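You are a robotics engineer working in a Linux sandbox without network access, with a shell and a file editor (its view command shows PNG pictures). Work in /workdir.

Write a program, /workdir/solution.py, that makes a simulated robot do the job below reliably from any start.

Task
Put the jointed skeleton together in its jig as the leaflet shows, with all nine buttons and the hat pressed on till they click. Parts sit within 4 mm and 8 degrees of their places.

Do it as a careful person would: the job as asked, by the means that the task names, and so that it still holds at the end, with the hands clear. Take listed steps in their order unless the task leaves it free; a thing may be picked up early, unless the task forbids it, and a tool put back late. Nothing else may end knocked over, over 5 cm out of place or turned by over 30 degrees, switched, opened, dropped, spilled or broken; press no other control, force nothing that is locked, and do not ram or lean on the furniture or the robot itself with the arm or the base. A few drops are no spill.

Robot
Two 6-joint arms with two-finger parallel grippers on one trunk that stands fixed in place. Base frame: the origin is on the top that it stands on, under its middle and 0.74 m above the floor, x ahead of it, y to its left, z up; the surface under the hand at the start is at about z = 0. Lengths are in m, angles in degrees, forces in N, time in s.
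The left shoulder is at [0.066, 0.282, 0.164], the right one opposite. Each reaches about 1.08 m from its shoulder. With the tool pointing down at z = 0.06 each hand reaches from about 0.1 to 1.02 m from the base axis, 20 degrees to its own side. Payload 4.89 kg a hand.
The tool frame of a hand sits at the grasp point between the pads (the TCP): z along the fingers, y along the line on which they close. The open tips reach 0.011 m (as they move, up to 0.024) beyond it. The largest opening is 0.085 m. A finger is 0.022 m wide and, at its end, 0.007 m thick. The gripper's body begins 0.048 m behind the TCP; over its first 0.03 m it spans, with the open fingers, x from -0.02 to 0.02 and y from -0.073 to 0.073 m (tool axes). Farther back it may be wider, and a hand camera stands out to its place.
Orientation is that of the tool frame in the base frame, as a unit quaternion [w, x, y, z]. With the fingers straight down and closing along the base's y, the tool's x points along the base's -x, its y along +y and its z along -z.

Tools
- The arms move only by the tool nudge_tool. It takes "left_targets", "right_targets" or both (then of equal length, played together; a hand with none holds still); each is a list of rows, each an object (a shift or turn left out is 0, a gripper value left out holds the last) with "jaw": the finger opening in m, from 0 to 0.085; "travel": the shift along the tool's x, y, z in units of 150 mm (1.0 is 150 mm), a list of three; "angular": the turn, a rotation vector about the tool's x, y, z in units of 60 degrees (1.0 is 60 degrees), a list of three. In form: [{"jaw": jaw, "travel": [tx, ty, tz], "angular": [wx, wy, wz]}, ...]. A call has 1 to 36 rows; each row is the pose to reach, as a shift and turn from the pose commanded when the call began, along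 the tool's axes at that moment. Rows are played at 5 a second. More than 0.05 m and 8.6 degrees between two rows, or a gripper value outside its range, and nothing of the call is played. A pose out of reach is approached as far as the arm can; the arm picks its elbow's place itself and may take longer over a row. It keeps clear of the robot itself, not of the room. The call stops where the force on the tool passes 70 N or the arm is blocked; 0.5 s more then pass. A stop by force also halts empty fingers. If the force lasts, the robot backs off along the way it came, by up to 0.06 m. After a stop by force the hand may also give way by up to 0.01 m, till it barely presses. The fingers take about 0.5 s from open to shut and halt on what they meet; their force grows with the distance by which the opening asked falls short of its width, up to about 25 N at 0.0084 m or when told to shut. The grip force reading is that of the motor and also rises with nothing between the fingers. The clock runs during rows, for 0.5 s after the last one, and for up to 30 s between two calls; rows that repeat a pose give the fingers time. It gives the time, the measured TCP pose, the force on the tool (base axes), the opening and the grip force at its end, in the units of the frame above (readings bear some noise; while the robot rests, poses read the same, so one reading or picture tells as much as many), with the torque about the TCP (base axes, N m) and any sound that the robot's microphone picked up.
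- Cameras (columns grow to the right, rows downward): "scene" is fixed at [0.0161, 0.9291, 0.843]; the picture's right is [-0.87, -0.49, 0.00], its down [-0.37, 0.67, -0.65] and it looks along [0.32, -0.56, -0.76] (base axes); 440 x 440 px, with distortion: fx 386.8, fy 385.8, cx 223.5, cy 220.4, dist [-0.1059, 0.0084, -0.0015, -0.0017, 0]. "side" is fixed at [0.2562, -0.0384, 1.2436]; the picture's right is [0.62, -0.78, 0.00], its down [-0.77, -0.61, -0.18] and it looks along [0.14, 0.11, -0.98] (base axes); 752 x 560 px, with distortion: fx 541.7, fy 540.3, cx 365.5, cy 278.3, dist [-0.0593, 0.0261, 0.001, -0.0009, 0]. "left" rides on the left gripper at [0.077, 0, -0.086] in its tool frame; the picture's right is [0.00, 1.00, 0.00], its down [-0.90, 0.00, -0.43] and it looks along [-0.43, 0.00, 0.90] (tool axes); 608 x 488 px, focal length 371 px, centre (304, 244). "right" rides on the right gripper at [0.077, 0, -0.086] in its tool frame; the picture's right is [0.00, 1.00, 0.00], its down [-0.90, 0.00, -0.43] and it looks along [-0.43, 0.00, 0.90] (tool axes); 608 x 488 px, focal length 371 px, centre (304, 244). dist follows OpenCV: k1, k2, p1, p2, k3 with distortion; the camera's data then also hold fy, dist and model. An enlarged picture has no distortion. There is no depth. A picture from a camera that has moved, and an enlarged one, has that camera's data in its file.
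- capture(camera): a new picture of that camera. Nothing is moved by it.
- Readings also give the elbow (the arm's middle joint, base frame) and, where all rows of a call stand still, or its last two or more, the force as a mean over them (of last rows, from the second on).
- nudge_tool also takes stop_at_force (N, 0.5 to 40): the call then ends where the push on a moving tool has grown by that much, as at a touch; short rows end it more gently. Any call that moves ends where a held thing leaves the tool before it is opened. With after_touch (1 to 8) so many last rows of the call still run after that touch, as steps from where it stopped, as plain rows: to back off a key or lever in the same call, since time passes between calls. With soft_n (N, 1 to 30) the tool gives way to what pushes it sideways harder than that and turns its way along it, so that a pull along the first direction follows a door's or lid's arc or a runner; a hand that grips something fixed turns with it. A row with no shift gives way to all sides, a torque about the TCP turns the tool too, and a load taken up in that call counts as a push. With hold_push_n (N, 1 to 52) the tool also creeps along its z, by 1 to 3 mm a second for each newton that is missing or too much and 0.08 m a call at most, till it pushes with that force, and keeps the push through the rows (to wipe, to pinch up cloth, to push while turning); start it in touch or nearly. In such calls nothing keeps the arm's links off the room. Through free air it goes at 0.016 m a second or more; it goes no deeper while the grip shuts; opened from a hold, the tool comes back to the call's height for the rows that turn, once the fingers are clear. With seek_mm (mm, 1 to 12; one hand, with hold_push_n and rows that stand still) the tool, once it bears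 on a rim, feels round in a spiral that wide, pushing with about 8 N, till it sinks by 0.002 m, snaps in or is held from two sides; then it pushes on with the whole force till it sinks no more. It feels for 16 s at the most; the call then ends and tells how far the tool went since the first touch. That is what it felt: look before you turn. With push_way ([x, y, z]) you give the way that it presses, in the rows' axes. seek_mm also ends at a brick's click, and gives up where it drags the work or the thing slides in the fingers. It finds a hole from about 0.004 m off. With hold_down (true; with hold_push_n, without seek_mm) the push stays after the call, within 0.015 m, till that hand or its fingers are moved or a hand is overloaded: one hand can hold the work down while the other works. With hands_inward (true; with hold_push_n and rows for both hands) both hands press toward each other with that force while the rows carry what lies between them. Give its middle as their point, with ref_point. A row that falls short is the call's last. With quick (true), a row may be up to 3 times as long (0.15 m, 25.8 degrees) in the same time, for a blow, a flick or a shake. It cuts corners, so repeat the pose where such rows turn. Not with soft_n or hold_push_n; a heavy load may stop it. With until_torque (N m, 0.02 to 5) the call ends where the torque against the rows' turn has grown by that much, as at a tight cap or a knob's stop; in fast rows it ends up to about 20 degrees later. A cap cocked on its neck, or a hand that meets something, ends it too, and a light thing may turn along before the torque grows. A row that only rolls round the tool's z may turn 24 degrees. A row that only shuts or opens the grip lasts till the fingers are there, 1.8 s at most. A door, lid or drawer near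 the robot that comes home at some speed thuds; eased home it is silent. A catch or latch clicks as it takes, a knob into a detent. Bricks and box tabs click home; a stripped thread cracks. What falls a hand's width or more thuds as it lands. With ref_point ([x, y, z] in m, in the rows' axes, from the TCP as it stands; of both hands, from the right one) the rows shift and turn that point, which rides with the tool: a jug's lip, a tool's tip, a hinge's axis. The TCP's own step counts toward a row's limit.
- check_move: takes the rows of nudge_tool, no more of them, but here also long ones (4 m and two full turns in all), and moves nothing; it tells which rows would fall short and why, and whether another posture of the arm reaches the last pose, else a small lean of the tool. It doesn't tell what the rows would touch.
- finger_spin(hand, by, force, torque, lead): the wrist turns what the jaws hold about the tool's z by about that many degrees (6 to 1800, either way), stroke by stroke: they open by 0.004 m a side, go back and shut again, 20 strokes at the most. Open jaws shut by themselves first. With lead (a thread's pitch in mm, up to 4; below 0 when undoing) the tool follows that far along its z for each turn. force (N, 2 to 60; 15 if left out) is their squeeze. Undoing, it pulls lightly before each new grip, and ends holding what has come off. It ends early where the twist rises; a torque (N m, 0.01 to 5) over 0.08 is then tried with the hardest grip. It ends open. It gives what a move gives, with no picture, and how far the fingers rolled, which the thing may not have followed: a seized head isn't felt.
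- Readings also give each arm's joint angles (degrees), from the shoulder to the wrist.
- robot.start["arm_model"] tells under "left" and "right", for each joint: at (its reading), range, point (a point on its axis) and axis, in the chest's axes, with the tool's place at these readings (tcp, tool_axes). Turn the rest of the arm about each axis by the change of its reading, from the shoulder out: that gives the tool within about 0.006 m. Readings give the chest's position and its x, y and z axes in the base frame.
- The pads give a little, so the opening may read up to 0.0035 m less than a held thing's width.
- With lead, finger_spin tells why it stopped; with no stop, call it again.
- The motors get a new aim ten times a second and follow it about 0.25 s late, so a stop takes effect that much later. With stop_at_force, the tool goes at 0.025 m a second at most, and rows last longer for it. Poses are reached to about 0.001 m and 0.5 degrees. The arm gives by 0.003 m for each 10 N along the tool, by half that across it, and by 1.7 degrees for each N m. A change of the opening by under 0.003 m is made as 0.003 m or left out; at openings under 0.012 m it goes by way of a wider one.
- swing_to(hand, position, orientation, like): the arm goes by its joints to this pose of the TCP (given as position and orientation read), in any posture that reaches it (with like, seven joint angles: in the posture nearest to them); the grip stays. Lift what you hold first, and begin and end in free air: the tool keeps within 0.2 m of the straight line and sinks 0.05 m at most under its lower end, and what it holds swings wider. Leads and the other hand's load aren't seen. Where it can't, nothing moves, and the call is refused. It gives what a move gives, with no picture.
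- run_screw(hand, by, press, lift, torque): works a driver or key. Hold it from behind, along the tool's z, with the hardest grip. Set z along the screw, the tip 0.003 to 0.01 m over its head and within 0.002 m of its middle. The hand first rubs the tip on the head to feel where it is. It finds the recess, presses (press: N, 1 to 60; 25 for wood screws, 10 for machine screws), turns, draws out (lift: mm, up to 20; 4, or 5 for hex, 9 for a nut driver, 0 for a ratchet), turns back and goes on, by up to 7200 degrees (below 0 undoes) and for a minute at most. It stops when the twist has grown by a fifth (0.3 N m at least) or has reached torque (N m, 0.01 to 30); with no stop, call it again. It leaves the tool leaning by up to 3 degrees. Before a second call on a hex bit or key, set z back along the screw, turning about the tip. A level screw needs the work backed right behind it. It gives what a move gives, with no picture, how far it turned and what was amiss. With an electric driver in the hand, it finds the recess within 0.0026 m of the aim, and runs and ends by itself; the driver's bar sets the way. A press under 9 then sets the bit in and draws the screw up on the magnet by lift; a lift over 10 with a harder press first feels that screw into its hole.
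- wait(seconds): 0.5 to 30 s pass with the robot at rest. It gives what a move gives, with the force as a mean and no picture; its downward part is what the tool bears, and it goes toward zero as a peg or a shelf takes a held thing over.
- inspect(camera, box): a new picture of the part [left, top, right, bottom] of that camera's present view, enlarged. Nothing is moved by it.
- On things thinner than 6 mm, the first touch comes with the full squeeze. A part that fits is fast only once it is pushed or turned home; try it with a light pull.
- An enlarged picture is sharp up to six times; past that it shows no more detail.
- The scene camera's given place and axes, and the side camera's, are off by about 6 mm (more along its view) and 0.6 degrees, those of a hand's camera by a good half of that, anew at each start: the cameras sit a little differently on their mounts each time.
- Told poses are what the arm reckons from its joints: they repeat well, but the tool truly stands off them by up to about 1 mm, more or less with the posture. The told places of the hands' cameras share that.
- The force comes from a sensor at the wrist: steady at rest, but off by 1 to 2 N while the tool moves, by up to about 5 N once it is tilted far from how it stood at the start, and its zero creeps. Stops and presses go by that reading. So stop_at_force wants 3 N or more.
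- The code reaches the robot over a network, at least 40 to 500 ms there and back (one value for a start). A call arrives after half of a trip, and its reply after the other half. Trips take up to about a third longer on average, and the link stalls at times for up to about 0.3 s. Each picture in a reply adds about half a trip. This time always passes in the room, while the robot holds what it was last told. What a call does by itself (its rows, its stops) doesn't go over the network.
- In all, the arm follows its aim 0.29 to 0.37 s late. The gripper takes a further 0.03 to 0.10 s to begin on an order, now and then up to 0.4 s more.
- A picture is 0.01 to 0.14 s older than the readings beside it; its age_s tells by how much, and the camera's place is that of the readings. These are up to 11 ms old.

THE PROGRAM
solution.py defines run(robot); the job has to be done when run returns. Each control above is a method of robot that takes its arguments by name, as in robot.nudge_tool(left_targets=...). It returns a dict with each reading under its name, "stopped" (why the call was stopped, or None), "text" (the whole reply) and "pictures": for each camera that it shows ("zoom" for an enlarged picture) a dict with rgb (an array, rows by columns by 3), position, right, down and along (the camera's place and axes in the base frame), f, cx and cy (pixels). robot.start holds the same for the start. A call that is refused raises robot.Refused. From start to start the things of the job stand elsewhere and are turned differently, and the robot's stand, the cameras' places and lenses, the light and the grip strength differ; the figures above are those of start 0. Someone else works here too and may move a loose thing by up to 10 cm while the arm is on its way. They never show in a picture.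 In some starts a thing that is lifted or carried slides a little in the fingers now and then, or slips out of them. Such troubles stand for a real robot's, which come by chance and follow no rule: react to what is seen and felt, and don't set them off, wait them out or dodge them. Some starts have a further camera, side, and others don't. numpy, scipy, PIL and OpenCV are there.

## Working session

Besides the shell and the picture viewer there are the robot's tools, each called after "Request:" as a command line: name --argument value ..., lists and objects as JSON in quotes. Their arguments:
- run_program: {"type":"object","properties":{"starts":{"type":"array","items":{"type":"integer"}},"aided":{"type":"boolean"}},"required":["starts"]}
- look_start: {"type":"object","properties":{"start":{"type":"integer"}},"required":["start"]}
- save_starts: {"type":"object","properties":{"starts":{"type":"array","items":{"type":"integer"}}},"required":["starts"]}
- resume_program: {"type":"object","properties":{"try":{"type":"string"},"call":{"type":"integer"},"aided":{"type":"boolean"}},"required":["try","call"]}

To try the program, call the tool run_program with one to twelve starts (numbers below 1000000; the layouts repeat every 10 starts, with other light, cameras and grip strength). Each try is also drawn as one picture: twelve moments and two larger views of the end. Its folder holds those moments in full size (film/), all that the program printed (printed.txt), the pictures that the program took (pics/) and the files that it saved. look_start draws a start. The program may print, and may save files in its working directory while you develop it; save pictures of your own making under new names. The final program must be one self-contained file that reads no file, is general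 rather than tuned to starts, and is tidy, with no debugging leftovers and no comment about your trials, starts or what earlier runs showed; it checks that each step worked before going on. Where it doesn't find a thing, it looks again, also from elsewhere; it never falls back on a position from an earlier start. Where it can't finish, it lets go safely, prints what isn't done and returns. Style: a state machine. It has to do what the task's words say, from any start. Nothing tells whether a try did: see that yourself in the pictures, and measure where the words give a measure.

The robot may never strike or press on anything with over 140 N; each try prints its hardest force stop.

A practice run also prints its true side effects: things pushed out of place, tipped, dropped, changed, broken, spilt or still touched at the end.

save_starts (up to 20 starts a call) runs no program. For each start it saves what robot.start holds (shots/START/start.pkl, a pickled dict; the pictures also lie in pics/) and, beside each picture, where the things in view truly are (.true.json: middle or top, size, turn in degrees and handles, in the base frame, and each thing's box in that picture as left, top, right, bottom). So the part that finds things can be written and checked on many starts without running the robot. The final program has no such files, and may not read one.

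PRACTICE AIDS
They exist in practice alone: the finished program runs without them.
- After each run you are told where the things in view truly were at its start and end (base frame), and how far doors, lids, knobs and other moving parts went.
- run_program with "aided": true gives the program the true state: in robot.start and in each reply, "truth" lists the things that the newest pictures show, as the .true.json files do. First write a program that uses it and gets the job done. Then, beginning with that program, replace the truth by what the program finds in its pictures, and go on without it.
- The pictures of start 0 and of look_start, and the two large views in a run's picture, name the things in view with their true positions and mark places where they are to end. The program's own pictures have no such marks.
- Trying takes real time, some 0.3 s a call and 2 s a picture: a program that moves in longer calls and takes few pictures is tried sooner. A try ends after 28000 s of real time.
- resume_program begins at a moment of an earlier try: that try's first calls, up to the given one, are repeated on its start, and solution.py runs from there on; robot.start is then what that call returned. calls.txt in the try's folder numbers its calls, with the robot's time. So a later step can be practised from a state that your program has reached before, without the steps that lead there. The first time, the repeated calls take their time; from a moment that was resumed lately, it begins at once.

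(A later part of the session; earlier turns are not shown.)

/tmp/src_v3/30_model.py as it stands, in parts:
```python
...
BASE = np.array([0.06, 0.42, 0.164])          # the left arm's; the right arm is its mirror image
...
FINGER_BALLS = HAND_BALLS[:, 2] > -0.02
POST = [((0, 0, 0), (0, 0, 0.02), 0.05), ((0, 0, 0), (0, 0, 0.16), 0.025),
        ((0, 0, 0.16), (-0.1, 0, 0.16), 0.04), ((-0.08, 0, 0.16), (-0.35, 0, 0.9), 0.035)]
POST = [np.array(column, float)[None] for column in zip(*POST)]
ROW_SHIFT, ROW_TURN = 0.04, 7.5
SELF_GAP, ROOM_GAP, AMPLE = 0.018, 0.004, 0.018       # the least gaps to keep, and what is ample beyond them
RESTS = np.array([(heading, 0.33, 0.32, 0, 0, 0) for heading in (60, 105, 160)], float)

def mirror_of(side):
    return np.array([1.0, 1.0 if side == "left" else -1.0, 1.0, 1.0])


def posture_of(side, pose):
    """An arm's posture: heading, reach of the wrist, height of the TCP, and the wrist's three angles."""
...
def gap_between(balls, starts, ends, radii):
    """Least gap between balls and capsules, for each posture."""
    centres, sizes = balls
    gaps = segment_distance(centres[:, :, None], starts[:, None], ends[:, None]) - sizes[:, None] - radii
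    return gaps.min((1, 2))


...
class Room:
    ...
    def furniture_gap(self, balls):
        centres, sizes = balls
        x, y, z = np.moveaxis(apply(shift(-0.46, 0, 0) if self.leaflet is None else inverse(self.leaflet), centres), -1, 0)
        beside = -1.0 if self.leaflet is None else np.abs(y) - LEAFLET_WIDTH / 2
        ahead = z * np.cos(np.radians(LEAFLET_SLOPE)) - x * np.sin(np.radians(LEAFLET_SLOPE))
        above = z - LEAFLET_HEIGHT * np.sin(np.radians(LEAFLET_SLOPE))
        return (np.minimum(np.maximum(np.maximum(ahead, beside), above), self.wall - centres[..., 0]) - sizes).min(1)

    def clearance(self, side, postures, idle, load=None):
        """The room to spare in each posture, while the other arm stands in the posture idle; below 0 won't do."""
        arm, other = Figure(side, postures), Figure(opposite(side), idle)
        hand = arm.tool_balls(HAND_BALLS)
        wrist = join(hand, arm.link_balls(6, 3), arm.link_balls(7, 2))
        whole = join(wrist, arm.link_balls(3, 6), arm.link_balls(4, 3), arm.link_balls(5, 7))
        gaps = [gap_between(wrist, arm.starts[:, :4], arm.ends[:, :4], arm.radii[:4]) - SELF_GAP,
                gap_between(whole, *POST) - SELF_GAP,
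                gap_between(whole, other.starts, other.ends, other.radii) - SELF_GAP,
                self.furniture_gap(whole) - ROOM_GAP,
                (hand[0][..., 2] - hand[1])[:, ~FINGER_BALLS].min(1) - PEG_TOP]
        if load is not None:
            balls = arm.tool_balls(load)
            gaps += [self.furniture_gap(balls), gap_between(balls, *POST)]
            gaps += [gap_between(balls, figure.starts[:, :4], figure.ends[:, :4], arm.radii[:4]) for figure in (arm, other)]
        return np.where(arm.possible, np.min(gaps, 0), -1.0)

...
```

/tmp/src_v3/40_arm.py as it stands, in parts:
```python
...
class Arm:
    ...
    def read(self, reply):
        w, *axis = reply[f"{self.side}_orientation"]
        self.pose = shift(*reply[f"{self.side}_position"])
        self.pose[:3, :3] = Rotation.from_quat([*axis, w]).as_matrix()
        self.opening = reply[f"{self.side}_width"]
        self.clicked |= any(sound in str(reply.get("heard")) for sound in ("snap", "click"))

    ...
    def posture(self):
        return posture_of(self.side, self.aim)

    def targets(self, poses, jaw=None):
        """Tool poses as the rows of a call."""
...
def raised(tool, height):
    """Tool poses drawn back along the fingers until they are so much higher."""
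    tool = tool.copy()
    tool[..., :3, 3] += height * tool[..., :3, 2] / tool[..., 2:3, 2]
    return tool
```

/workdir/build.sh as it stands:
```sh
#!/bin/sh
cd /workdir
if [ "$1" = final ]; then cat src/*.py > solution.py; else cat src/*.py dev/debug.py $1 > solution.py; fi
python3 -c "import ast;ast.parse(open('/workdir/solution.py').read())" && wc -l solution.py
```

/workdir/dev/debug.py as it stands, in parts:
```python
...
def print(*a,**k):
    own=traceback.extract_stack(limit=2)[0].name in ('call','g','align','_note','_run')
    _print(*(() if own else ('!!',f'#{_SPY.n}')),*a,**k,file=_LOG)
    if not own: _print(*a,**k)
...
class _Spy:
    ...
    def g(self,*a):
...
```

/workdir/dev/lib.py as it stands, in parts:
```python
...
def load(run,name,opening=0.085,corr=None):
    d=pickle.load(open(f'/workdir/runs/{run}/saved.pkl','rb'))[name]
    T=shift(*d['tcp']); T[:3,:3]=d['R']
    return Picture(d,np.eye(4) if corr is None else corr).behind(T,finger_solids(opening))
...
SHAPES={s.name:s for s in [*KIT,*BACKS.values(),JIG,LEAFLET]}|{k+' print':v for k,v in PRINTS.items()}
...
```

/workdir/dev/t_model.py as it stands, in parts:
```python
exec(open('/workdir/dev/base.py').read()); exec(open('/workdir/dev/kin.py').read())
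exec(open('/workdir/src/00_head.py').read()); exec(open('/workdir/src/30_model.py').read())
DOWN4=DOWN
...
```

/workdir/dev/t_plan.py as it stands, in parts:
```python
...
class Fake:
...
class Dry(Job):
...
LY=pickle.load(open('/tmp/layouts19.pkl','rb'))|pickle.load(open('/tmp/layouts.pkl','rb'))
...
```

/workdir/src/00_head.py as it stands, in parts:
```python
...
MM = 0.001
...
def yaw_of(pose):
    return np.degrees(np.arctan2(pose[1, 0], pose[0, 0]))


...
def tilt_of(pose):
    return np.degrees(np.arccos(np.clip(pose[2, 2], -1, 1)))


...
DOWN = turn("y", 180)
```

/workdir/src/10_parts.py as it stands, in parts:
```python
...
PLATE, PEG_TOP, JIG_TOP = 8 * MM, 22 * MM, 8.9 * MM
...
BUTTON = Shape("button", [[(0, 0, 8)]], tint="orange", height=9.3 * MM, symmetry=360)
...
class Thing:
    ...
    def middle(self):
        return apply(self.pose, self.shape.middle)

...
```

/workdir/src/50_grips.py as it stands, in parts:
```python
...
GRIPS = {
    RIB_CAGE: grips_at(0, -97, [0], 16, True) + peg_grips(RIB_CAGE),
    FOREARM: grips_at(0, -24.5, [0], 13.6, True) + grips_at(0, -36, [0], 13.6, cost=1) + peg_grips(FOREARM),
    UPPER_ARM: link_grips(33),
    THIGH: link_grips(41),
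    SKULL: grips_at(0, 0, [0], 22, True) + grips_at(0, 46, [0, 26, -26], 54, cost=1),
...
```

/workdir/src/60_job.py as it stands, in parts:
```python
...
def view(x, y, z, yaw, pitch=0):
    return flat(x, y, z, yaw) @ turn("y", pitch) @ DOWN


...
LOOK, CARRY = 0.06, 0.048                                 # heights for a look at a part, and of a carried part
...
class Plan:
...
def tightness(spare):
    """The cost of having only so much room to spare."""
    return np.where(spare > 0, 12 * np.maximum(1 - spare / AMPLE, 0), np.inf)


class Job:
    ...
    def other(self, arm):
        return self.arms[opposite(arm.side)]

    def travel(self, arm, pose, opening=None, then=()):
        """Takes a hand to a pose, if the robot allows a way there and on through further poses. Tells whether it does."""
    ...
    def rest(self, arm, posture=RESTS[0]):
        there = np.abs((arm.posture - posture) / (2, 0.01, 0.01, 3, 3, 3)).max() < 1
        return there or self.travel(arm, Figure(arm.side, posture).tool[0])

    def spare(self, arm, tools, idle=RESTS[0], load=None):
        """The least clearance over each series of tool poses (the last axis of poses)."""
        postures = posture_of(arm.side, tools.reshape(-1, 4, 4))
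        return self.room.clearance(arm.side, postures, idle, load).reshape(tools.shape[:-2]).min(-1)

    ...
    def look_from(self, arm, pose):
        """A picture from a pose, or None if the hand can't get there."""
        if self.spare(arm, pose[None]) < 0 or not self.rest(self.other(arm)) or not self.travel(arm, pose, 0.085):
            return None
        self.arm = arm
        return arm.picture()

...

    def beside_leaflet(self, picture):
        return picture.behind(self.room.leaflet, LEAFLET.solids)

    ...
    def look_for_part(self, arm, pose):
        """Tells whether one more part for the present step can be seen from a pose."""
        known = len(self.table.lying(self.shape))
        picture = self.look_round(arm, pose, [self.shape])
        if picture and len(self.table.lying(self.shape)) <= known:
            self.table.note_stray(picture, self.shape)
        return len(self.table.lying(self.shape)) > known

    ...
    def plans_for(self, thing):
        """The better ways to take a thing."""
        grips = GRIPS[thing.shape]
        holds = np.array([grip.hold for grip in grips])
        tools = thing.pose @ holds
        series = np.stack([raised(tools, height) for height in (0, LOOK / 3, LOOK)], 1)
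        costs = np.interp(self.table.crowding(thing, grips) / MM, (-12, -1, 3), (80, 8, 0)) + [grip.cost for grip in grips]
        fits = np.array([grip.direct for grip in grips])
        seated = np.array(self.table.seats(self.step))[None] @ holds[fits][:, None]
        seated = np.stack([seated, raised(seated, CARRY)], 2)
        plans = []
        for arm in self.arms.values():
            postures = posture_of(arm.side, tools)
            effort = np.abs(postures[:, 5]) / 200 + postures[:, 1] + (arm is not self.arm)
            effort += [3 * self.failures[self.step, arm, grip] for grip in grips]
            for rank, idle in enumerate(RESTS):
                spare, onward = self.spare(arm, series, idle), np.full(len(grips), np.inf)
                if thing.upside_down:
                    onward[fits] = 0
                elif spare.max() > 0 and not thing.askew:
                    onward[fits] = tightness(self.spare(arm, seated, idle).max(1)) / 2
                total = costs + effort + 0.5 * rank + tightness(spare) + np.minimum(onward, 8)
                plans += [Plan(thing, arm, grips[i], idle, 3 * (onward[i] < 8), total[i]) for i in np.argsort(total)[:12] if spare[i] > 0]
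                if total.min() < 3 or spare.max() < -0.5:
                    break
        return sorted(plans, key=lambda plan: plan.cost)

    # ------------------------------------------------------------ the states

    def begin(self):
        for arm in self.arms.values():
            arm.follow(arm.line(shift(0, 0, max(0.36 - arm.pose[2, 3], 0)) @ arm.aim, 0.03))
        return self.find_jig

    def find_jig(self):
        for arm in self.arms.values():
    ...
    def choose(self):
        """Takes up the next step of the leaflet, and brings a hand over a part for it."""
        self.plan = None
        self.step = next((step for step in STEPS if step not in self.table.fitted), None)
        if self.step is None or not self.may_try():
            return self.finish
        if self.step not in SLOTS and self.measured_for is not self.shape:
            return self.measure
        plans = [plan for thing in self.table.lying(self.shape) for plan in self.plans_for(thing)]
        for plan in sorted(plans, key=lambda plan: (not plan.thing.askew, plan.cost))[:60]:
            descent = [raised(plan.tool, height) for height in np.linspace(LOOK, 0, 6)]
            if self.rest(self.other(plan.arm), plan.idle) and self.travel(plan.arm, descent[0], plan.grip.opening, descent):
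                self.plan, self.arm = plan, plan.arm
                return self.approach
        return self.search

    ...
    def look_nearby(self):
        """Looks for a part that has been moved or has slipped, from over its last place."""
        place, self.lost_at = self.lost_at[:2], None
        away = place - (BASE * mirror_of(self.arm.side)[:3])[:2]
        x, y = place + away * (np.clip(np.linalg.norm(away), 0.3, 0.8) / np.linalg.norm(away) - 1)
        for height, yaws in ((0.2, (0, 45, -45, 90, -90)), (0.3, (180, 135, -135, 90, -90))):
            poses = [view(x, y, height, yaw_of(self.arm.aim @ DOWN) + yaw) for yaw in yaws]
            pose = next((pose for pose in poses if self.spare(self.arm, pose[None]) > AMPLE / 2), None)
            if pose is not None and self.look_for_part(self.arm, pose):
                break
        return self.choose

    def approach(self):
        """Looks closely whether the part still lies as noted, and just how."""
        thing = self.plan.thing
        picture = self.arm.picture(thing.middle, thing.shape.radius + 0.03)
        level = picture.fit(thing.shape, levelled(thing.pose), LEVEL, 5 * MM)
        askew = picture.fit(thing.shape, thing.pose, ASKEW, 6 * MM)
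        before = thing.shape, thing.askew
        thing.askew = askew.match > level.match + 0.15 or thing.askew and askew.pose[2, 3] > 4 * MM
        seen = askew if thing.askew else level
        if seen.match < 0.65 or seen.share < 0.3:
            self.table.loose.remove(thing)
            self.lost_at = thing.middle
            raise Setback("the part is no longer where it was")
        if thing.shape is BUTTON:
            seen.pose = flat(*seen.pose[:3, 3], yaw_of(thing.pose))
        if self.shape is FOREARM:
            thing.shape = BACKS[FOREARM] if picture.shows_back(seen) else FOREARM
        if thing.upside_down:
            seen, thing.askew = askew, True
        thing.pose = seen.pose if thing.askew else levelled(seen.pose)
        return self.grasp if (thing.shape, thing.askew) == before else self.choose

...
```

```bash
cd /workdir; tail -25 runs/021_start50/log.txt | cut -c1-200; cat > /tmp/np.py <<'EOF'
import sys; sys.argv=['x','0','0']
exec(open('/workdir/dev/t_plan.py').read())
for run in ('019_start0','021_start50'):
    S=LY[run]; j=Dry(Fake()); JOB=j; j.table.jig=S['jig']; j.room.leaflet=S['leaflet']; j.room.wall=S['wall']
    loose=[Thing(SHAPES[a],b,*c) for a,b,*c in S['loose']]
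    b=min((t for t in loose if t.shape is BUTTON),key=lambda t:np.hypot(t.middle[0]-0.088,t.middle[1]+0.322))
    print(run,b.middle,yaw_of(b.pose))
    grips=GRIPS[BUTTON]; tools=b.pose@np.array([g.hold for g in grips]); series=np.stack([raised(tools,h) for h in (0,LOOK/3,LOOK)],1)
    for arm in j.arms.values():
        for idle in RESTS:
            sp=j.spare(arm,series,idle); i=np.argsort(-sp)[:4]; print(arm.side,idle[0],[(round(sp[k]*1e3,1),round(180-tilt_of(grips[k].hold))) for k in i])
EOF
python3 /tmp/np.py
```

```text
    #1049 check: 11 rows: right hand would fall short: row 5, 6, 7, 8, 9, 10, 11 (row 5: the arm would meet the other arm; short by 0.038 m and 5.0 degrees; another posture of 
    #1050 check: 11 rows: right hand would fall short: row 5, 6, 7, 8, 9, 10, 11 (row 5: the arm would meet the other arm; short by 0.038 m and 5.0 degrees; another posture of 
    #1051 check: 12 rows: right hand would fall short: row 6, 7, 8, 9, 10, 11, 12 (row 6: the arm would meet the other arm; short by 0.039 m and 5.0 degrees; another posture of
    #1052 check: 9 rows: right hand would fall short: row 4, 5, 6, 7, 8, 9 (row 4: the arm would meet the other arm; short by 0.039 m and 7.0 degrees; another posture of the a
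    #1053 check: 10 rows: right hand would fall short: row 4, 5, 6, 7, 8, 9, 10 (row 4: the arm would meet the other arm; short by 0.025 m and 4.0 degrees; another posture of t
    #1054 check: 8 rows: right hand would fall short: row 2, 3, 4, 5, 6, 7, 8 (row 2: the arm would meet the other arm; short by 0.004 m and 1.0 degrees; another posture of th
    #1055 check: 8 rows: right hand would fall short: row 2, 3, 4, 5, 6, 7, 8 (row 2: the arm would meet the other arm; short by 0.004 m and 1.0 degrees; another posture of th
    #1056 check: 8 rows: right hand would fall short: row 2, 3, 4, 5, 6, 7, 8 (row 2: the arm would meet the other arm; short by 0.035 m and 6.0 degrees; another posture of th
    #1057 check: 8 rows: right hand would fall short: row 2, 3, 4, 5, 6, 7, 8 (row 2: the arm would meet the other arm; short by 0.035 m and 6.0 degrees; another posture of th
    #1058 check: 7 rows: right hand would fall short: row 2, 3, 4, 5, 6, 7 (row 2: the arm would meet the other arm; short by 0.035 m and 6.0 degrees; another posture of the a
    #1059 check: 8 rows: right hand would fall short: row 3, 4, 5, 6, 7, 8 (row 3: the arm would meet the other arm; short by 0.035 m and 6.0 degrees; another posture of the a
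    #1060 check: 8 rows: right hand would fall short: row 3, 4, 5, 6, 7, 8 (row 3: the arm would meet the other arm; short by 0.035 m and 6.0 degrees; another posture of the a
    #1061 check: 11 rows: right hand would fall short: row 5, 6, 7, 8, 9, 10, 11 (row 5: the arm would meet the other arm; short by 0.038 m and 5.0 degrees; another posture of 
    #1062 check: 11 rows: right hand would fall short: row 5, 6, 7, 8, 9, 10, 11 (row 5: the arm would meet the other arm; short by 0.038 m and 5.0 degrees; another posture of 
    #1063 check: 12 rows: right hand would fall short: row 6, 7, 8, 9, 10, 11, 12 (row 6: the arm would meet the other arm; short by 0.039 m and 5.0 degrees; another posture of
    #1064 check: 9 rows: right hand would fall short: row 4, 5, 6, 7, 8, 9 (row 4: the arm would meet the other arm; short by 0.039 m and 7.0 degrees; another posture of the a
    #1065 check: 10 rows: right hand would fall short: row 4, 5, 6, 7, 8, 9, 10 (row 4: the arm would meet the other arm; short by 0.025 m and 4.0 degrees; another posture of t
    #1066 check: 8 rows: right hand would fall short: row 2, 3, 4, 5, 6, 7, 8 (row 2: the arm would meet the other arm; short by 0.004 m and 1.0 degrees; another posture of th
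    #1067 check: 8 rows: right hand would fall short: row 2, 3, 4, 5, 6, 7, 8 (row 2: the arm would meet the other arm; short by 0.004 m and 1.0 degrees; another posture of th
    #1068 check: 8 rows: right hand would fall short: row 2, 3, 4, 5, 6, 7, 8 (row 2: the arm would meet the other arm; short by 0.035 m and 6.0 degrees; another posture of th
    #1069 check: 8 rows: right hand would fall short: row 2, 3, 4, 5, 6, 7, 8 (row 2: the arm would meet the other arm; short by 0.035 m and 6.0 degrees; another posture of th
!! #1121 left knee button: no part for it is found within reach
  #1121 search -> finish
!! #1123 Not done: left knee button, right knee button, hat.
END clock 1417.5 calls 1123 pics 158 1755s
019_start0 [ 0.08741663 -0.32059083  0.00929489] 0.0027844736912372983
left 60.0 [(np.float64(-2.4), 45), (np.float64(-3.8), 45), (np.float64(-6.2), 30), (np.float64(-8.3), 30)]
left 105.0 [(np.float64(0.2), 45), (np.float64(-2.0), 30), (np.float64(-2.4), 45), (np.float64(-3.8), 45)]
left 160.0 [(np.float64(0.2), 45), (np.float64(-2.0), 30), (np.float64(-2.4), 45), (np.float64(-3.8), 45)]
right 60.0 [(np.float64(0.2), 45), (np.float64(-2.0), 30), (np.float64(-2.4), 45), (np.float64(-3.8), 45)]
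right 105.0 [(np.float64(0.2), 45), (np.float64(-2.0), 30), (np.float64(-2.4), 45), (np.float64(-3.8), 45)]
right 160.0 [(np.float64(0.2), 45), (np.float64(-2.0), 30), (np.float64(-2.4), 45), (np.float64(-3.8), 45)]
021_start50 [ 0.08805428 -0.32212842  0.00930663] 0.0023292880852509154
left 60.0 [(np.float64(-2.4), 45), (np.float64(-4.9), 45), (np.float64(-7.6), 30), (np.float64(-9.8), 30)]
left 105.0 [(np.float64(-1.3), 45), (np.float64(-2.4), 45), (np.float64(-3.4), 30), (np.float64(-4.9), 45)]
left 160.0 [(np.float64(-1.3), 45), (np.float64(-2.4), 45), (np.float64(-3.4), 30), (np.float64(-4.9), 45)]
right 60.0 [(np.float64(-1.3), 45), (np.float64(-2.4), 45), (np.float64(-3.4), 30), (np.float64(-4.9), 45)]
right 105.0 [(np.float64(-1.3), 45), (np.float64(-2.4), 45), (np.float64(-3.4), 30), (np.float64(-4.9), 45)]
right 160.0 [(np.float64(-1.3), 45), (np.float64(-2.4), 45), (np.float64(-3.4), 30), (np.float64(-4.9), 45)]
```

```bash
cd /workdir; grep -v "check: \|pic#\|short -\|short [0-9]" runs/021_start50/log.txt | tail -42 | cut -c1-200; echo; grep -c "check: " runs/021_start50/log.txt; grep "check: " runs/021_start50/log.txt | head -12 | cut -c1-170; echo; grep "knee button\|hip button" runs/019_start0/log.txt runs/020*/log.txt 2>/dev/null| cut -c1-200
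```

```text
[678.6s @390 881s] left shoulder button: left at (426.9,415.4,0.0 y-0.0 t0.0) offers=3 lean=0 w=16 idle=60.0 cost=0.4
    #395 l n=5 [6] -> p=[425.7 415.3  27. ] F=[0.8, 0.2, 1.3] w=0.0224  
    #405 l n=6 [7] -> p=[299.3 172.8  53.5] F=[1.0, 0.4, 1.5] w=0.0159  STOP
    #406 l n=5 [25] -> p=[298.9 172.4  52.3] F=[-4.3, 3.1, 22.2] w=0.0159 {'heard': 'snap'} 
[705.1s @410 916s] right shoulder button: left at (592.3,460.2,0.0 y-0.0 t0.0) offers=3 lean=0 w=16 idle=60.0 cost=0.7
    #418 l n=6 [6] -> p=[592.1 460.   25.9] F=[0.6, 1.0, 0.6] w=0.0224  
    #428 l n=6 [7] -> p=[391.3 172.   53.1] F=[0.4, 0.6, 1.5] w=0.0159  STOP
    #429 l n=5 [25] -> p=[391.5 171.9  51.8] F=[-4.2, 2.5, 19.7] w=0.0159 {'heard': 'snap'} 
[735.1s @433 950s] left elbow button: left at (571.7,-233.0,0.0 y-0.0 t0.0) offers=3 lean=0 w=16 idle=60.0 cost=0.8
    #439 l n=6 [6] -> p=[ 570.7 -234.2   27.1] F=[0.4, 0.6, 0.4] w=0.0227  
    #449 l n=6 [7] -> p=[250.  127.2  54. ] F=[0.5, 0.6, 1.9] w=0.0159  STOP
    #450 l n=5 [25] -> p=[250.6 127.1  52.4] F=[-0.7, 3.2, 21.2] w=0.0159 {'heard': 'snap'} 
[766.4s @454 991s] right elbow button: right at (424.7,-418.3,0.0 y-0.0 t0.0) offers=3 lean=0 w=16 idle=60.0 cost=1.4
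    #463 r n=5 [6] -> p=[ 426.8 -420.5   27. ] F=[-0.1, -0.1, -0.5] w=0.0232  
    #473 r n=6 [7] -> p=[439.6 127.7  53.4] F=[0.0, -0.8, 5.1] w=0.0157  
    #475 r n=5 [25] -> p=[439.9 127.5  52.1] F=[-2.4, -2.5, 15.3] w=0.0157 {'heard': 'snap'} 
[798.0s @479 1038s] left hip button: right at (469.6,-411.5,0.0 y-0.0 t0.0) offers=3 lean=0 w=16 idle=60.0 cost=0.4
    #487 r n=5 [6] -> p=[ 471.7 -413.6   26.7] F=[0.2, 0.7, -0.8] w=0.0224  
    #497 r n=6 [7] -> p=[317.9  66.3  53.7] F=[0.6, -0.1, 0.9] w=0.0159  STOP
    #498 r n=5 [25] -> p=[317.9  66.7  52.3] F=[-3.2, -4.5, 20.7] w=0.0159 {'heard': 'snap'} 
[846.4s @502 1085s] right hip button: left at (272.2,-346.7,0.0 y-0.0 t0.0) offers=3 lean=0 w=16 idle=160.0 cost=2.8
    #515 l n=5 [6] -> p=[ 272.5 -347.7   27. ] F=[0.2, 0.8, 0.7] w=0.0227  
    #525 l n=6 [7] -> p=[374.9  66.9  53.2] F=[0.4, 0.5, -0.7] w=0.0157 {'heard': 'snap'} STOP
  #592 search -> choose
[1062.3s @592 1319s] left knee button: left at (170.8,-328.1,7.3 y4.2 t35.5) offers=0 lean=45 w=16 idle=160.0 cost=16.4 ASKEW
!! #600 left knee button: the part is no longer where it was
  #600 recover -> look_nearby
  #600 look_nearby -> choose
  #762 search -> choose
[1169.2s @762 1447s] left knee button: left at (166.0,-344.0,5.6 y2.8 t34.8) offers=0 lean=45 w=16 idle=160.0 cost=28.0 ASKEW
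!! #770 left knee button: the part is no longer where it was
  #770 recover -> look_nearby
  #770 look_nearby -> choose
  #931 search -> choose
[1272.7s @931 1585s] left knee button: left at (169.6,-327.9,6.0 y2.2 t33.5) offers=0 lean=45 w=16 idle=105.0 cost=20.6 ASKEW
!! #937 left knee button: the part is no longer where it was
  #937 recover -> look_nearby
  #937 look_nearby -> choose
!! #1121 left knee button: no part for it is found within reach
  #1121 search -> finish
!! #1123 Not done: left knee button, right knee button, hat.
END clock 1417.5 calls 1123 pics 158 1755s

396
    #601 check: 18 rows: right hand would fall short: row 11, 12, 13, 14, 15, 16, 17, 18 (row 11: the arm would meet the other arm; short by 0.034 m and 5.0 degrees; anot
    #602 check: 16 rows: right hand would fall short: row 9, 10, 11, 12, 13, 14, 15, 16 (row 9: the arm would meet the other arm; short by 0.034 m and 5.0 degrees; anothe
    #603 check: 17 rows: right hand would fall short: row 10, 11, 12, 13, 14, 15, 16, 17 (row 10: the arm would meet the other arm; short by 0.034 m and 5.0 degrees; anot
    #604 check: 17 rows: right hand would fall short: row 10, 11, 12, 13, 14, 15, 16, 17 (row 10: the arm would meet the other arm; short by 0.034 m and 5.0 degrees; anot
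    #605 check: 21 rows: right hand would fall short: row 13, 14, 15, 16, 17, 18, 19, 20, 21 (row 13: the arm would meet the other arm; short by 0.038 m and 5.0 degrees; 
    #606 check: 21 rows: right hand would fall short: row 13, 14, 15, 16, 17, 18, 19, 20, 21 (row 13: the arm would meet the other arm; short by 0.038 m and 5.0 degrees; 
    #607 check: 22 rows: right hand would fall short: row 14, 15, 16, 17, 18, 19, 20, 21, 22 (row 14: the arm would meet the other arm; short by 0.038 m and 5.0 degrees; 
    #608 check: 18 rows: right hand would fall short: row 11, 12, 13, 14, 15, 16, 17, 18 (row 11: the arm would meet the other arm; short by 0.037 m and 6.0 degrees; anot
    #609 check: 17 rows: right hand would fall short: row 10, 11, 12, 13, 14, 15, 16, 17 (row 10: the arm would meet the other arm; short by 0.037 m and 6.0 degrees; anot
    #610 check: 17 rows: right hand would fall short: row 10, 11, 12, 13, 14, 15, 16, 17 (row 10: the arm would meet the other arm; short by 0.037 m and 6.0 degrees; anot
    #611 check: 23 rows: right hand would fall short: row 13, 14, 15, 16, 17, 18, 19, 20, 21, 22, 23 (row 13: the arm would meet the other arm; short by 0.03 m and 4.0 de
    #612 check: 23 rows: right hand would fall short: row 13, 14, 15, 16, 17, 18, 19, 20, 21, 22, 23 (row 13: the arm would meet the other arm; short by 0.03 m and 4.0 de

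runs/019_start0/log.txt:[808.9s @420 1132s] left hip button: right at (470.6,-412.5,0.0 y0.0 t0.0) direct=True lean=0 w=16 idle=60.0 cost=0.4
runs/019_start0/log.txt:[861.0s @441 1185s] right hip button: left at (270.5,-346.2,-0.0 y-0.0 t0.0) direct=True lean=0 w=16 idle=160.0 cost=2.8
runs/019_start0/log.txt:[1089.9s @509 1516s] left knee button: left at (361.3,814.1,5.2 y-0.5 t14.3) direct=False lean=0 w=16 idle=60.0 cost=8.6 ASKEW
runs/019_start0/log.txt:!! #512 left knee button: the part is no longer where it was
runs/019_start0/log.txt:[1166.2s @530 1635s] left knee button: left at (-43.6,769.6,15.6 y-0.4 t7.9) direct=False lean=0 w=16 idle=60.0 cost=8.4 ASKEW
runs/019_start0/log.txt:!! #533 left knee button: the part is no longer where it was
runs/019_start0/log.txt:[1187.3s @539 1665s] left knee button: left at (8.2,801.0,13.4 y-0.0 t2.1) direct=False lean=0 w=16 idle=60.0 cost=8.4 ASKEW
runs/019_start0/log.txt:!! #542 left knee button: the part is no longer where it was
runs/019_start0/log.txt:!! #548 left knee button: no part for it is found within reach
runs/019_start0/log.txt:!! #551 Not done: left knee button, right knee button, hat.
```

```bash
cd /workdir; python3 - <<'EOF'
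import pickle,numpy as np,glob
for r in ('022_start50','021_start50','019_start0'):
    L=pickle.load(open(f'runs/{r}/log.pkl','rb')); S=L['states'][min(L['states'])]
    print(r,S['jig'][:2,3].round(3),[(a[:5],b[:2,3].round(3).tolist()) for a,b,*c in S['loose'] if a in('button','hat')])
EOF
ls runs | grep "start0\|start10\|0$"; for r in runs/*start0 runs/*start10; do echo $r $(tail -n 2 $r/printed.txt 2>/dev/null| cut -c1-100); done
```

```text
022_start50 [0.345 0.194] [('butto', [0.426, -0.419]), ('butto', [0.471, -0.413]), ('butto', [0.27, -0.346]), ('butto', [0.57, -0.234]), ('butto', [0.087, -0.32]), ('butto', [0.389, 0.372]), ('butto', [0.426, 0.415]), ('hat', [0.153, -0.329]), ('butto', [0.593, 0.461]), ('butto', [0.448, 0.514])]
021_start50 [0.344 0.194] [('butto', [0.389, 0.372]), ('butto', [0.572, -0.233]), ('butto', [0.427, 0.415]), ('butto', [0.272, -0.347]), ('butto', [0.088, -0.322]), ('butto', [0.425, -0.418]), ('butto', [0.47, -0.412]), ('hat', [0.153, -0.33])]
019_start0 [0.344 0.194] [('butto', [0.471, -0.412]), ('butto', [0.426, -0.419]), ('butto', [0.448, 0.513]), ('butto', [0.388, 0.371]), ('butto', [0.271, -0.346]), ('butto', [0.426, 0.415]), ('butto', [0.591, 0.461]), ('hat', [0.153, -0.329])]
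018_start0
019_start0
021_start50
022_start50
runs/018_start0 right elbow button: the arm fell short END clock 673.2 calls 334 pics 12 151s
runs/019_start0 left knee button: no part for it is found within reach Not done: left knee button, right knee button, hat.
runs/*start10
```

View /workdir/start0/pics/000_side.png

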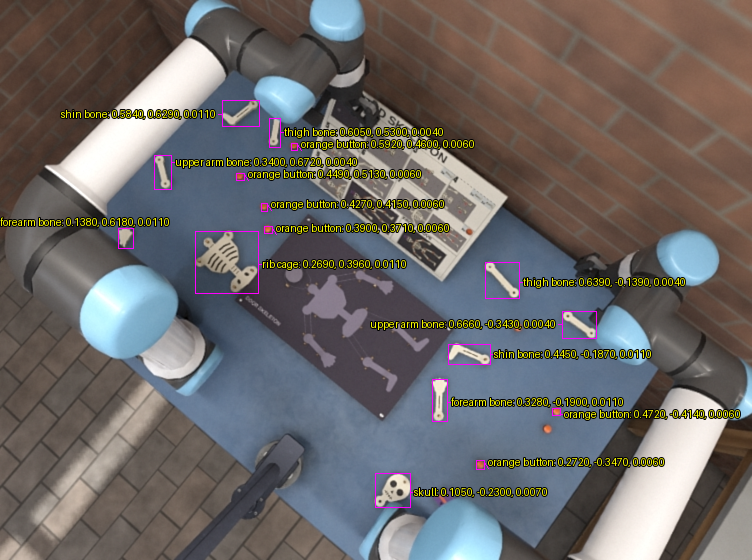

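```bash
cd /workdir; python3 dev/mkresume.py 021_start50 1; python3 dev/mkresume.py 021_start50 529; cat >> /tmp/resume.py <<'EOF'
def _EXTRA(job):
    b=[t for t in job.table.loose if t.shape is BUTTON][0]; print(b.middle)
    grips=GRIPS[BUTTON]; tools=b.pose@np.array([g.hold for g in grips]); series=np.stack([raised(tools,h) for h in (LOOK,LOOK/3,0)],1)
    for side,idle in (('right',RESTS[0]),('left',RESTS[2])):
        arm=job.arms[side]
        print('rest',job.rest(arm),job.rest(job.other(arm),idle))
        sp=job.spare(arm,series,idle); order=np.argsort(-sp)
        for i in order[:14]:
            if sp[i]<-0.03: break
            ok=job.travel(arm,series[i,0],0.023)
            txt=job.robot._r.check_move(**arm.targets([raised(tools[i],h) for h in np.linspace(LOOK,0,7)]))['text'] if ok else ''
            print(side,i,f'spare {sp[i]*1e3:.1f} lean {180-tilt_of(grips[i].hold):.0f} yaw {yaw_of(tools[i]@DOWN):.0f} post {posture_of(side,tools[i]).round(2)}',ok,txt[:170])
        job.rest(arm)
    return None
EOF
./build.sh /tmp/resume.py
```

```text
[118, 144, 162, 178, 200, 211, 232, 253, 256, 274, 298, 320, 344, 365, 390, 410, 433, 454, 479, 502, 528, 592, 600, 762, 770, 931, 937]
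[118, 144, 162, 178, 200, 211, 232, 253, 256, 274, 298, 320, 344, 365, 390, 410, 433, 454, 479, 502, 528, 592, 600, 762, 770, 931, 937]
1570 solution.py
```

```bash
cd /workdir; sed -n '/^def _EXTRA(job):$/,$p' /tmp/resume.py | awk '/^def _EXTRA/{buf=""} {buf=buf $0 "\n"} END{printf "%s",buf}' > /tmp/extra.py; head -3 /tmp/extra.py; python3 dev/mkresume.py 021_start50 528; cat /tmp/extra.py >> /tmp/resume.py; ./build.sh /tmp/resume.py
```

```text
def _EXTRA(job):
    b=[t for t in job.table.loose if t.shape is BUTTON][0]; print(b.middle)
    grips=GRIPS[BUTTON]; tools=b.pose@np.array([g.hold for g in grips]); series=np.stack([raised(tools,h) for h in (LOOK,LOOK/3,0)],1)
1548 solution.py
```

Request:
resume_program --try "021_start50" --call 528

```text
start 50: the program ran to its end; ended at 1041 s after 128 calls; force stops 0; side effects: none; picture: runs/024_start50/film.png
truly, at the start (base frame, m): rib cage middle [0.269, 0.396, 0.011], turned -6.0 degrees; forearm bone middle [0.138, 0.618, 0.011], turned 120.0 degrees; shin bone middle [0.584, 0.629, 0.011], turned -100.0 degrees; forearm bone middle [0.328, -0.19, 0.011], turned 125.0 degrees; shin bone middle [0.445, -0.187, 0.011], turned -165.0 degrees; skull middle [0.105, -0.23, 0.007], turned -104.0 degrees; upper arm bone middle [0.34, 0.672, 0.004], turned 147.0 degrees; thigh bone middle [0.605, 0.53, 0.004], turned 122.0 degrees; upper arm bone middle [0.666, -0.343, 0.004], turned 1.0 degrees; thigh bone middle [0.639, -0.139, 0.004], turned -11.0 degrees; orange button middle [0.39, 0.371, 0.006], turned 164.0 degrees; orange button middle [0.427, 0.415, 0.006], turned 71.0 degrees; orange button middle [0.592, 0.46, 0.006], turned 11.0 degrees; orange button middle [0.449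, 0.513, 0.006], turned -9.0 degrees; orange button middle [0.472, -0.414, 0.006], turned -11.0 degrees; orange button middle [0.272, -0.347, 0.006], turned -72.0 degrees
truly, at the end (base frame, m): rib cage middle [0.345, 0.129, 0.02], turned 0.0 degrees; forearm bone middle [0.448, 0.092, 0.02], turned 14.0 degrees; shin bone middle [0.287, -0.046, 0.02], turned 5.0 degrees; forearm bone middle [0.245, 0.092, 0.02], turned -8.0 degrees; shin bone middle [0.404, -0.046, 0.02], turned -6.0 degrees; skull middle [0.346, 0.227, 0.024], turned -1.0 degrees; upper arm bone middle [0.275, 0.15, 0.021], turned 132.0 degrees; thigh bone middle [0.386, 0.028, 0.021], turned 17.0 degrees; upper arm bone middle [0.415, 0.15, 0.021], turned 47.0 degrees; thigh bone middle [0.306, 0.028, 0.021], turned -17.0 degrees; orange button middle [0.345, 0.194, 0.031], turned 135.0 degrees; orange button middle [0.299, 0.172, 0.031], turned 42.0 degrees; orange button middle [0.391, 0.172, 0.031], turned -18.0 degrees; orange button middle [0.449, 0.513, 0.006], turned -9.0 degrees; orange button middle [0.318, 0.067, 0.031], turned 50.0 degrees; orange button middle [0.374, 0.067, 0.031], turned -43.0 degrees
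5] True left hand would fall short: row 6, 7 (row 6: the arm would meet the robot's body; short by 0.012 m and 0.0 degrees; no clear posture reaches the last pose from here)
left 152 spare -4.9 lean 45 yaw -120 post [-65.59   0.58   0.03 -30.2  -35.1  -44.65] True left hand would fall short: row 6, 7 (row 6: the arm would meet the robot's body; short by 0.012 m and 0.0 degrees; no clear posture reaches the last pose from here)
left 162 spare -5.4 lean 15 yaw -105 post [-74.88   0.67   0.03 -13.05  -7.46 -29.27] True left hand would fall short: row 3, 4, 5, 6, 7 (row 3: the arm would meet the robot's body; short by 0.01 m and 0.0 degrees; no clear posture reaches the last pose from he
left 148 spare -6.3 lean 15 yaw -120 post [-73.74   0.68   0.03 -10.5  -10.78 -45.26] True left hand would fall short: row 2, 3, 4, 5, 6, 7 (row 2: the arm would meet the robot's body; short by 0.01 m and 0.0 degrees; no clear posture reaches the last pose from
left 1 spare -6.8 lean 15 yaw -90 post [-76.23   0.66   0.03 -14.59  -3.53 -13.32] True left hand would fall short: row 5, 6, 7 (row 5: the arm would meet the robot's body; short by 0.01 m and 0.0 degrees; no clear posture reaches the last pose from here)
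left 150 spare -7.1 lean 30 yaw -120 post [-69.74   0.63   0.03 -20.26 -22.61 -46.17] True left hand would fall short: row 5, 6, 7 (row 5: the arm would meet the robot's body; short by 0.013 m and 0.0 degrees; no clear posture reaches the last pose from here)
left 3 spare -7.6 lean 30 yaw -90 post [-74.85   0.6    0.03 -29.13  -7.51 -13.19] True every row is in reach
left 132 spare -9.0 lean 45 yaw 45 post [-63.54   0.62   0.03 -17.64 -42.1  115.38] True left hand would fall short: row 6, 7 (row 6: the arm would meet the robot's body; short by 0.016 m and 0.0 degrees; no clear posture reaches the last pose from here)
left 138 spare -9.0 lean 45 yaw -135 post [-63.54   0.62   0.03 -17.64 -42.1  -64.62] True left hand would fall short: row 6, 7 (row 6: the arm would meet the robot's body; short by 0.016 m and 0.0 degrees; no clear posture reaches the last pose from here)
left 134 spare -10.3 lean 15 yaw -135 post [-72.91   0.69   0.03  -7.15 -13.22 -61.26] False 
left 15 spare -10.8 lean 15 yaw -75 post [-77.68   0.67   0.03 -14.98   0.69   2.59] True left hand would fall short: row 4, 5, 6, 7 (row 4: the arm would meet the robot's body; short by 0.006 m and 0.0 degrees; no clear posture reaches the last pose from here
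Not done: left knee button, right knee button, hat.
```

```bash
cd /workdir; sed 's/; no clear.*//; s/hand would fall short//; s/the arm would meet//' runs/024_start50/printed.txt | cut -c1-190
```

```text
[ 0.09 -0.32  0.01]
rest True True
right 160 spare -1.3 lean 45 yaw 75 post [-46.35   0.25   0.03  41.27  19.82 -21.12] True every row is in reach
right 166 spare -2.4 lean 45 yaw -105 post [-46.35   0.25   0.03  41.27  19.82 158.88] True every row is in reach
right 164 spare -3.5 lean 30 yaw -105 post [-38.48   0.18   0.03  24.89  17.31 147.32] True right : row 5, 6, 7 (row 5:  the robot's body; short by 0.004 m and 0.0 degrees
right 146 spare -4.9 lean 45 yaw 60 post [-36.53   0.25   0.03  42.53  16.36 -17.07] True right : row 6, 7 (row 6:  the robot's body; short by 0.009 m and 0.0 degrees
right 152 spare -4.9 lean 45 yaw -120 post [-36.53   0.25   0.03  42.53  16.36 162.93] True right : row 6, 7 (row 6:  the robot's body; short by 0.009 m and 0.0 degrees
right 5 spare -5.5 lean 45 yaw -90 post [-55.69   0.25   0.03  39.56  23.49 154.24] True every row is in reach
right 13 spare -5.5 lean 45 yaw 90 post [-55.69   0.25   0.03  39.56  23.49 -25.76] True every row is in reach
right 150 spare -7.1 lean 30 yaw -120 post [-29.87   0.18   0.03  26.54  14.53 153.32] True right : row 5, 6, 7 (row 5:  the robot's body; short by 0.013 m and 0.0 degrees
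right 3 spare -7.6 lean 30 yaw -90 post [-46.37   0.18   0.03  22.68  20.18 140.45] True right : row 7 (row 7:  the robot's body; short by 0.007 m and 0.0 degrees
right 132 spare -9.0 lean 45 yaw 45 post [-26.14   0.24   0.03  43.42  13.22 -13.58] True right : row 6, 7 (row 6:  the robot's body; short by 0.016 m and 0.0 degrees
right 138 spare -9.0 lean 45 yaw -135 post [-26.14   0.24   0.03  43.42  13.22 166.42] True right : row 6, 7 (row 6:  the robot's body; short by 0.016 m and 0.0 degrees
right 27 spare -9.5 lean 45 yaw 105 post [-64.58   0.24   0.03  37.28  27.29 -31.06] True every row is in reach
right 19 spare -9.5 lean 45 yaw -75 post [-64.58   0.24   0.03  37.28  27.29 148.94] True every row is in reach
right 25 spare -11.5 lean 30 yaw 105 post [-53.52   0.17   0.03  19.78  23.03 -47.41] True right : row 5, 6, 7 (row 5:  the robot's body; short by 0.007 m and 0.0 degrees
rest True True
left 160 spare -1.3 lean 45 yaw 75 post [-68.94   0.56   0.03 -38.95 -24.6  152.76] True left : row 6, 7 (row 6:  the robot's body; short by 0.005 m and 0.0 degrees
left 166 spare -2.4 lean 45 yaw -105 post [-68.94   0.56   0.03 -38.95 -24.6  -27.24] True left : row 6, 7 (row 6:  the robot's body; short by 0.005 m and 0.0 degrees
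left 164 spare -3.5 lean 30 yaw -105 post [-72.02   0.61   0.03 -25.84 -15.8  -29.34] True left : row 5, 6, 7 (row 5:  the robot's body; short by 0.009 m and 0.0 degrees
left 146 spare -4.9 lean 45 yaw 60 post [-65.59   0.58   0.03 -30.2  -35.1  135.35] True left : row 6, 7 (row 6:  the robot's body; short by 0.012 m and 0.0 degrees
left 152 spare -4.9 lean 45 yaw -120 post [-65.59   0.58   0.03 -30.2  -35.1  -44.65] True left : row 6, 7 (row 6:  the robot's body; short by 0.012 m and 0.0 degrees
left 162 spare -5.4 lean 15 yaw -105 post [-74.88   0.67   0.03 -13.05  -7.46 -29.27] True left : row 3, 4, 5, 6, 7 (row 3:  the robot's body; short by 0.01 m and 0.0 degrees
left 148 spare -6.3 lean 15 yaw -120 post [-73.74   0.68   0.03 -10.5  -10.78 -45.26] True left : row 2, 3, 4, 5, 6, 7 (row 2:  the robot's body; short by 0.01 m and 0.0 degrees
left 1 spare -6.8 lean 15 yaw -90 post [-76.23   0.66   0.03 -14.59  -3.53 -13.32] True left : row 5, 6, 7 (row 5:  the robot's body; short by 0.01 m and 0.0 degrees
left 150 spare -7.1 lean 30 yaw -120 post [-69.74   0.63   0.03 -20.26 -22.61 -46.17] True left : row 5, 6, 7 (row 5:  the robot's body; short by 0.013 m and 0.0 degrees
left 3 spare -7.6 lean 30 yaw -90 post [-74.85   0.6    0.03 -29.13  -7.51 -13.19] True every row is in reach
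left 132 spare -9.0 lean 45 yaw 45 post [-63.54   0.62   0.03 -17.64 -42.1  115.38] True left : row 6, 7 (row 6:  the robot's body; short by 0.016 m and 0.0 degrees
left 138 spare -9.0 lean 45 yaw -135 post [-63.54   0.62   0.03 -17.64 -42.1  -64.62] True left : row 6, 7 (row 6:  the robot's body; short by 0.016 m and 0.0 degrees
left 134 spare -10.3 lean 15 yaw -135 post [-72.91   0.69   0.03  -7.15 -13.22 -61.26] False 
left 15 spare -10.8 lean 15 yaw -75 post [-77.68   0.67   0.03 -14.98   0.69   2.59] True left : row 4, 5, 6, 7 (row 4:  the robot's body; short by 0.006 m and 0.0 degrees
Not done: left knee button, right knee button, hat.
```

```bash
cd /workdir; cp -r src /tmp/src_v4; python3 - <<'EOF'
p='src/30_model.py'; s=open(p).read()
old=s[s.index("        gaps = [gap_between(wrist"):s.index("        if load is not None:")]
new='''        own = np.min([gap_between(wrist, arm.starts[:, :4], arm.ends[:, :4], arm.radii[:4]), gap_between(whole, *POST),
                      gap_between(whole, other.starts, other.ends, other.radii)], 0)
        gaps = [np.maximum(own - SELF_GAP, (own - LEAST_SELF_GAP) / 5), self.furniture_gap(whole) - ROOM_GAP,
                (hand[0][..., 2] - hand[1])[:, ~FINGER_BALLS].min(1) - PEG_TOP]
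'''
s=s.replace(old,new)
s=s.replace("SELF_GAP, ROOM_GAP, AMPLE = 0.018, 0.004, 0.018       # the least gaps to keep, and what is ample beyond them\n",
"SELF_GAP, ROOM_GAP, AMPLE = 0.018, 0.004, 0.018       # the gaps to keep, and what is ample beyond them\nLEAST_SELF_GAP = 0.007                                # where nothing else will do, and the robot allows it\n")
open(p,'w').write(s)
p='src/60_job.py'; s=open(p).read()
s=s.replace('''    def spare(self, arm, tools''','''    def clear_way(self, arm, idle=RESTS[0]):
        """Sends the other arm to wait in a posture. If this arm stands in its way, it draws back first."""
        return self.rest(self.other(arm), idle) or self.rest(arm) and self.rest(self.other(arm), idle)

    def spare(self, arm, tools''')
s=s.replace("or not self.rest(self.other(arm)) or not self.travel(arm, pose, 0.085)","or not self.clear_way(arm) or not self.travel(arm, pose, 0.085)")
s=s.replace("if self.rest(self.other(plan.arm), plan.idle) and self.travel","if self.clear_way(plan.arm, plan.idle) and self.travel")
old=s[s.index("        plans = []\n        for arm in self.arms.values():"):s.index("    # ------------------------------------------------------------ the states")]
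new='''        plans = []
        for arm in self.arms.values():
            postures = posture_of(arm.side, tools)
            effort = np.abs(postures[:, 5]) / 200 + postures[:, 1] + (arm is not self.arm)
            effort += [3 * self.failures[self.step, arm, grip] for grip in grips]
            best = np.full(len(grips), np.inf)
            for rank, idle in enumerate(RESTS):
                spare, onward = self.spare(arm, series, idle), np.full(len(grips), np.inf)
                if thing.upside_down:
                    onward[fits] = 0
                elif spare.max() > 0 and not thing.askew:
                    onward[fits] = tightness(self.spare(arm, seated, idle).max(1)) / 2
                total = costs + effort + 0.5 * rank + tightness(spare) + np.minimum(onward, 8)
                plans += [Plan(thing, arm, grips[i], idle, 3 * (onward[i] < 8), total[i]) for i in np.flatnonzero(total < best)]
                best = np.minimum(best, total)
                if best.min() < 3 or spare.max() < -0.5:
                    break
        return plans

'''
s=s.replace(old,new).replace('"""The better ways to take a thing."""','"""The ways to take a thing."""')
old=s[s.index("        place, self.lost_at = self.lost_at[:2], None"):s.index("    def approach(self)")]
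new='''        place, self.lost_at = self.lost_at, None
        for arm in (self.arm, self.other(self.arm)):
            poses = list(self.views_over(arm, place))
            if any(self.look_for_part(arm, pose) for pose in poses) or len(poses) > 1:
                break
        return self.choose

'''
s=s.replace(old,new)
s=s.replace('''    def beside_leaflet(self''','''    def views_over(self, arm, place):
        """A low and a high pose from which a hand can see a place, as far as there is room for them."""
        away = place[:2] - BASE[:2] * mirror_of(arm.side)[:2]
        x, y = place[:2] + away * (np.clip(np.linalg.norm(away), 0.3, 0.8) / np.linalg.norm(away) - 1)
        for height, yaws in ((0.2, (0, 45, -45, 90, -90)), (0.3, (180, 135, -135, 90, -90))):
            poses = [view(x, y, height, yaw_of(arm.aim @ DOWN) + yaw) for yaw in yaws]
            yield from [pose for pose in poses if self.spare(arm, pose[None]) > AMPLE / 2][:1]

    def beside_leaflet(self''')
open(p,'w').write(s)
EOF
grep -n "\[:60\]" src/60_job.py; timeout 550 python3 dev/t_plan.py known 2>&1 | cut -c1-330
```

```text
253:        for plan in sorted(plans, key=lambda plan: (not plan.thing.askew, plan.cost))[:60]:
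019_start0 The skeleton is put together.
    20s rows 1125 high 0.08 right forearm@[0.14 0.62]l l15 c11*; right knee button@[ 0.09 -0.32]l l15 c22*; hat@[ 0.16 -0.33]l l0 c10
019_start22 The skeleton is put together.
    15s rows 1038 high 0.08 skull@[ 0.17 -0.1 ]r l0 c9*
019_start3 The skeleton is put together.
    19s rows 1179 high 0.08 left shin@[0.22 0.47]l l30 c12*; right hip button@[ 0.18 -0.36]l l0 c11; left knee button@[0.66 0.3 ]l l30 c14*; right knee button@[ 0.15 -0.36]l l15 c22*
019_start34 The skeleton is put together.
    12s rows 968 high 0.2 right forearm@[ 0.58 -0.16]l l0 c10; left shin@[0.24 0.56]l l15 c11*
019_start25 The skeleton is put together.
    15s rows 1173 high 0.08 rib cage@[0.24 0.46]l l30 c11*; right upper arm@[ 0.28 -0.44]r l15 c11*; right knee button@[ 0.65 -0.15]l l15 c11*
019_start6 The skeleton is put together.
    12s rows 1024 high 0.2 right knee button@[ 0.13 -0.31]r l30 c12*
019_start27 The skeleton is put together.
    14s rows 1018 high 0.08 left knee button@[0.2  0.39]r l0 c10; right knee button@[0.68 0.37]l l30 c13*; hat@[ 0.17 -0.32]l l0 c11
019_start28 The skeleton is put together.
    15s rows 1030 high 0.08 left shin@[0.22 0.52]l l15 c10*; right knee button@[0.17 0.38]l l45 c20*
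019_start9 The skeleton is put together.
    16s rows 957 high 0.08 left shin@[0.67 0.35]l l15 c11*
021_start50 The skeleton is put together.
    17s rows 1126 high 0.08 right forearm@[0.14 0.62]l l15 c11*; right knee button@[ 0.09 -0.32]l l15 c22*; hat@[ 0.16 -0.33]l l0 c10
021_start52 The skeleton is put together.
    13s rows 1037 high 0.08 skull@[ 0.17 -0.1 ]r l0 c9*
021_start54 The skeleton is put together.
    13s rows 974 high 0.2 right forearm@[ 0.58 -0.16]l l0 c9; left shin@[0.24 0.56]l l15 c11*
```

```bash
cd /workdir; python3 - <<'EOF'
p='src/60_job.py'; s=open(p).read()
s=s.replace("return np.where(spare > 0, 12 * np.maximum(1 - spare / AMPLE, 0), np.inf)","return np.interp(spare, (0, 3 * MM, AMPLE), (20, 10, 0), left=np.inf)")
open(p,'w').write(s)
EOF
python3 dev/mkresume.py 021_start50 528; ./build.sh /tmp/resume.py
```

```text
1545 solution.py
```

Request:
resume_program --try "021_start50" --call 528

```text
start 50: the program ran to its end; ended at 1143 s after 194 calls; force stops 0; side effects: none; picture: runs/025_start50/film.png
truly, at the start (base frame, m): rib cage middle [0.269, 0.396, 0.011], turned -6.0 degrees; forearm bone middle [0.138, 0.618, 0.011], turned 120.0 degrees; shin bone middle [0.584, 0.629, 0.011], turned -100.0 degrees; forearm bone middle [0.328, -0.19, 0.011], turned 125.0 degrees; shin bone middle [0.445, -0.187, 0.011], turned -165.0 degrees; skull middle [0.105, -0.23, 0.007], turned -104.0 degrees; upper arm bone middle [0.34, 0.672, 0.004], turned 147.0 degrees; thigh bone middle [0.605, 0.53, 0.004], turned 122.0 degrees; upper arm bone middle [0.666, -0.343, 0.004], turned 1.0 degrees; thigh bone middle [0.639, -0.139, 0.004], turned -11.0 degrees; orange button middle [0.39, 0.371, 0.006], turned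 164.0 degrees; orange button middle [0.427, 0.415, 0.006], turned 71.0 degrees; orange button middle [0.592, 0.46, 0.006], turned 11.0 degrees; orange button middle [0.449, 0.513, 0.006], turned -9.0 degrees; orange button middle [0.472, -0.414, 0.006], turned -11.0 degrees; orange button middle [0.272, -0.347, 0.006], turned -72.0 degrees
truly, at the end (base frame, m): rib cage middle [0.345, 0.128, 0.02], turned 1.0 degrees; forearm bone middle [0.448, 0.092, 0.02], turned 14.0 degrees; shin bone middle [0.287, -0.046, 0.02], turned 5.0 degrees; forearm bone middle [0.245, 0.092, 0.02], turned -8.0 degrees; shin bone middle [0.404, -0.046, 0.02], turned -6.0 degrees; skull middle [0.345, 0.227, 0.024], turned -2.0 degrees; upper arm bone middle [0.274, 0.149, 0.021], turned 132.0 degrees; thigh bone middle [0.385, 0.028, 0.021], turned 17.0 degrees; upper arm bone middle [0.415, 0.15, 0.021], turned 47.0 degrees; thigh bone middle [0.306, 0.028, 0.021], turned -17.0 degrees; orange button middle [0.345, 0.194, 0.031], turned 135.0 degrees; orange button middle [0.299, 0.171, 0.031], turned 42.0 degrees; orange button middle [0.391, 0.172, 0.031], turned -18.0 degrees; orange button middle [0.397, -0.012, 0.031], turned -69.0 degrees; orange button middle [0.318, 0.067, 0.031], turned 50.0 degrees; orange button middle [0.374, 0.067, 0.031], turned -43.0 degrees
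left knee button: the left arm fell short
hat: stopped in row 11 (left hand): the held thing left the tool; the commanded pose is now the measured one
The skeleton is put together.
```

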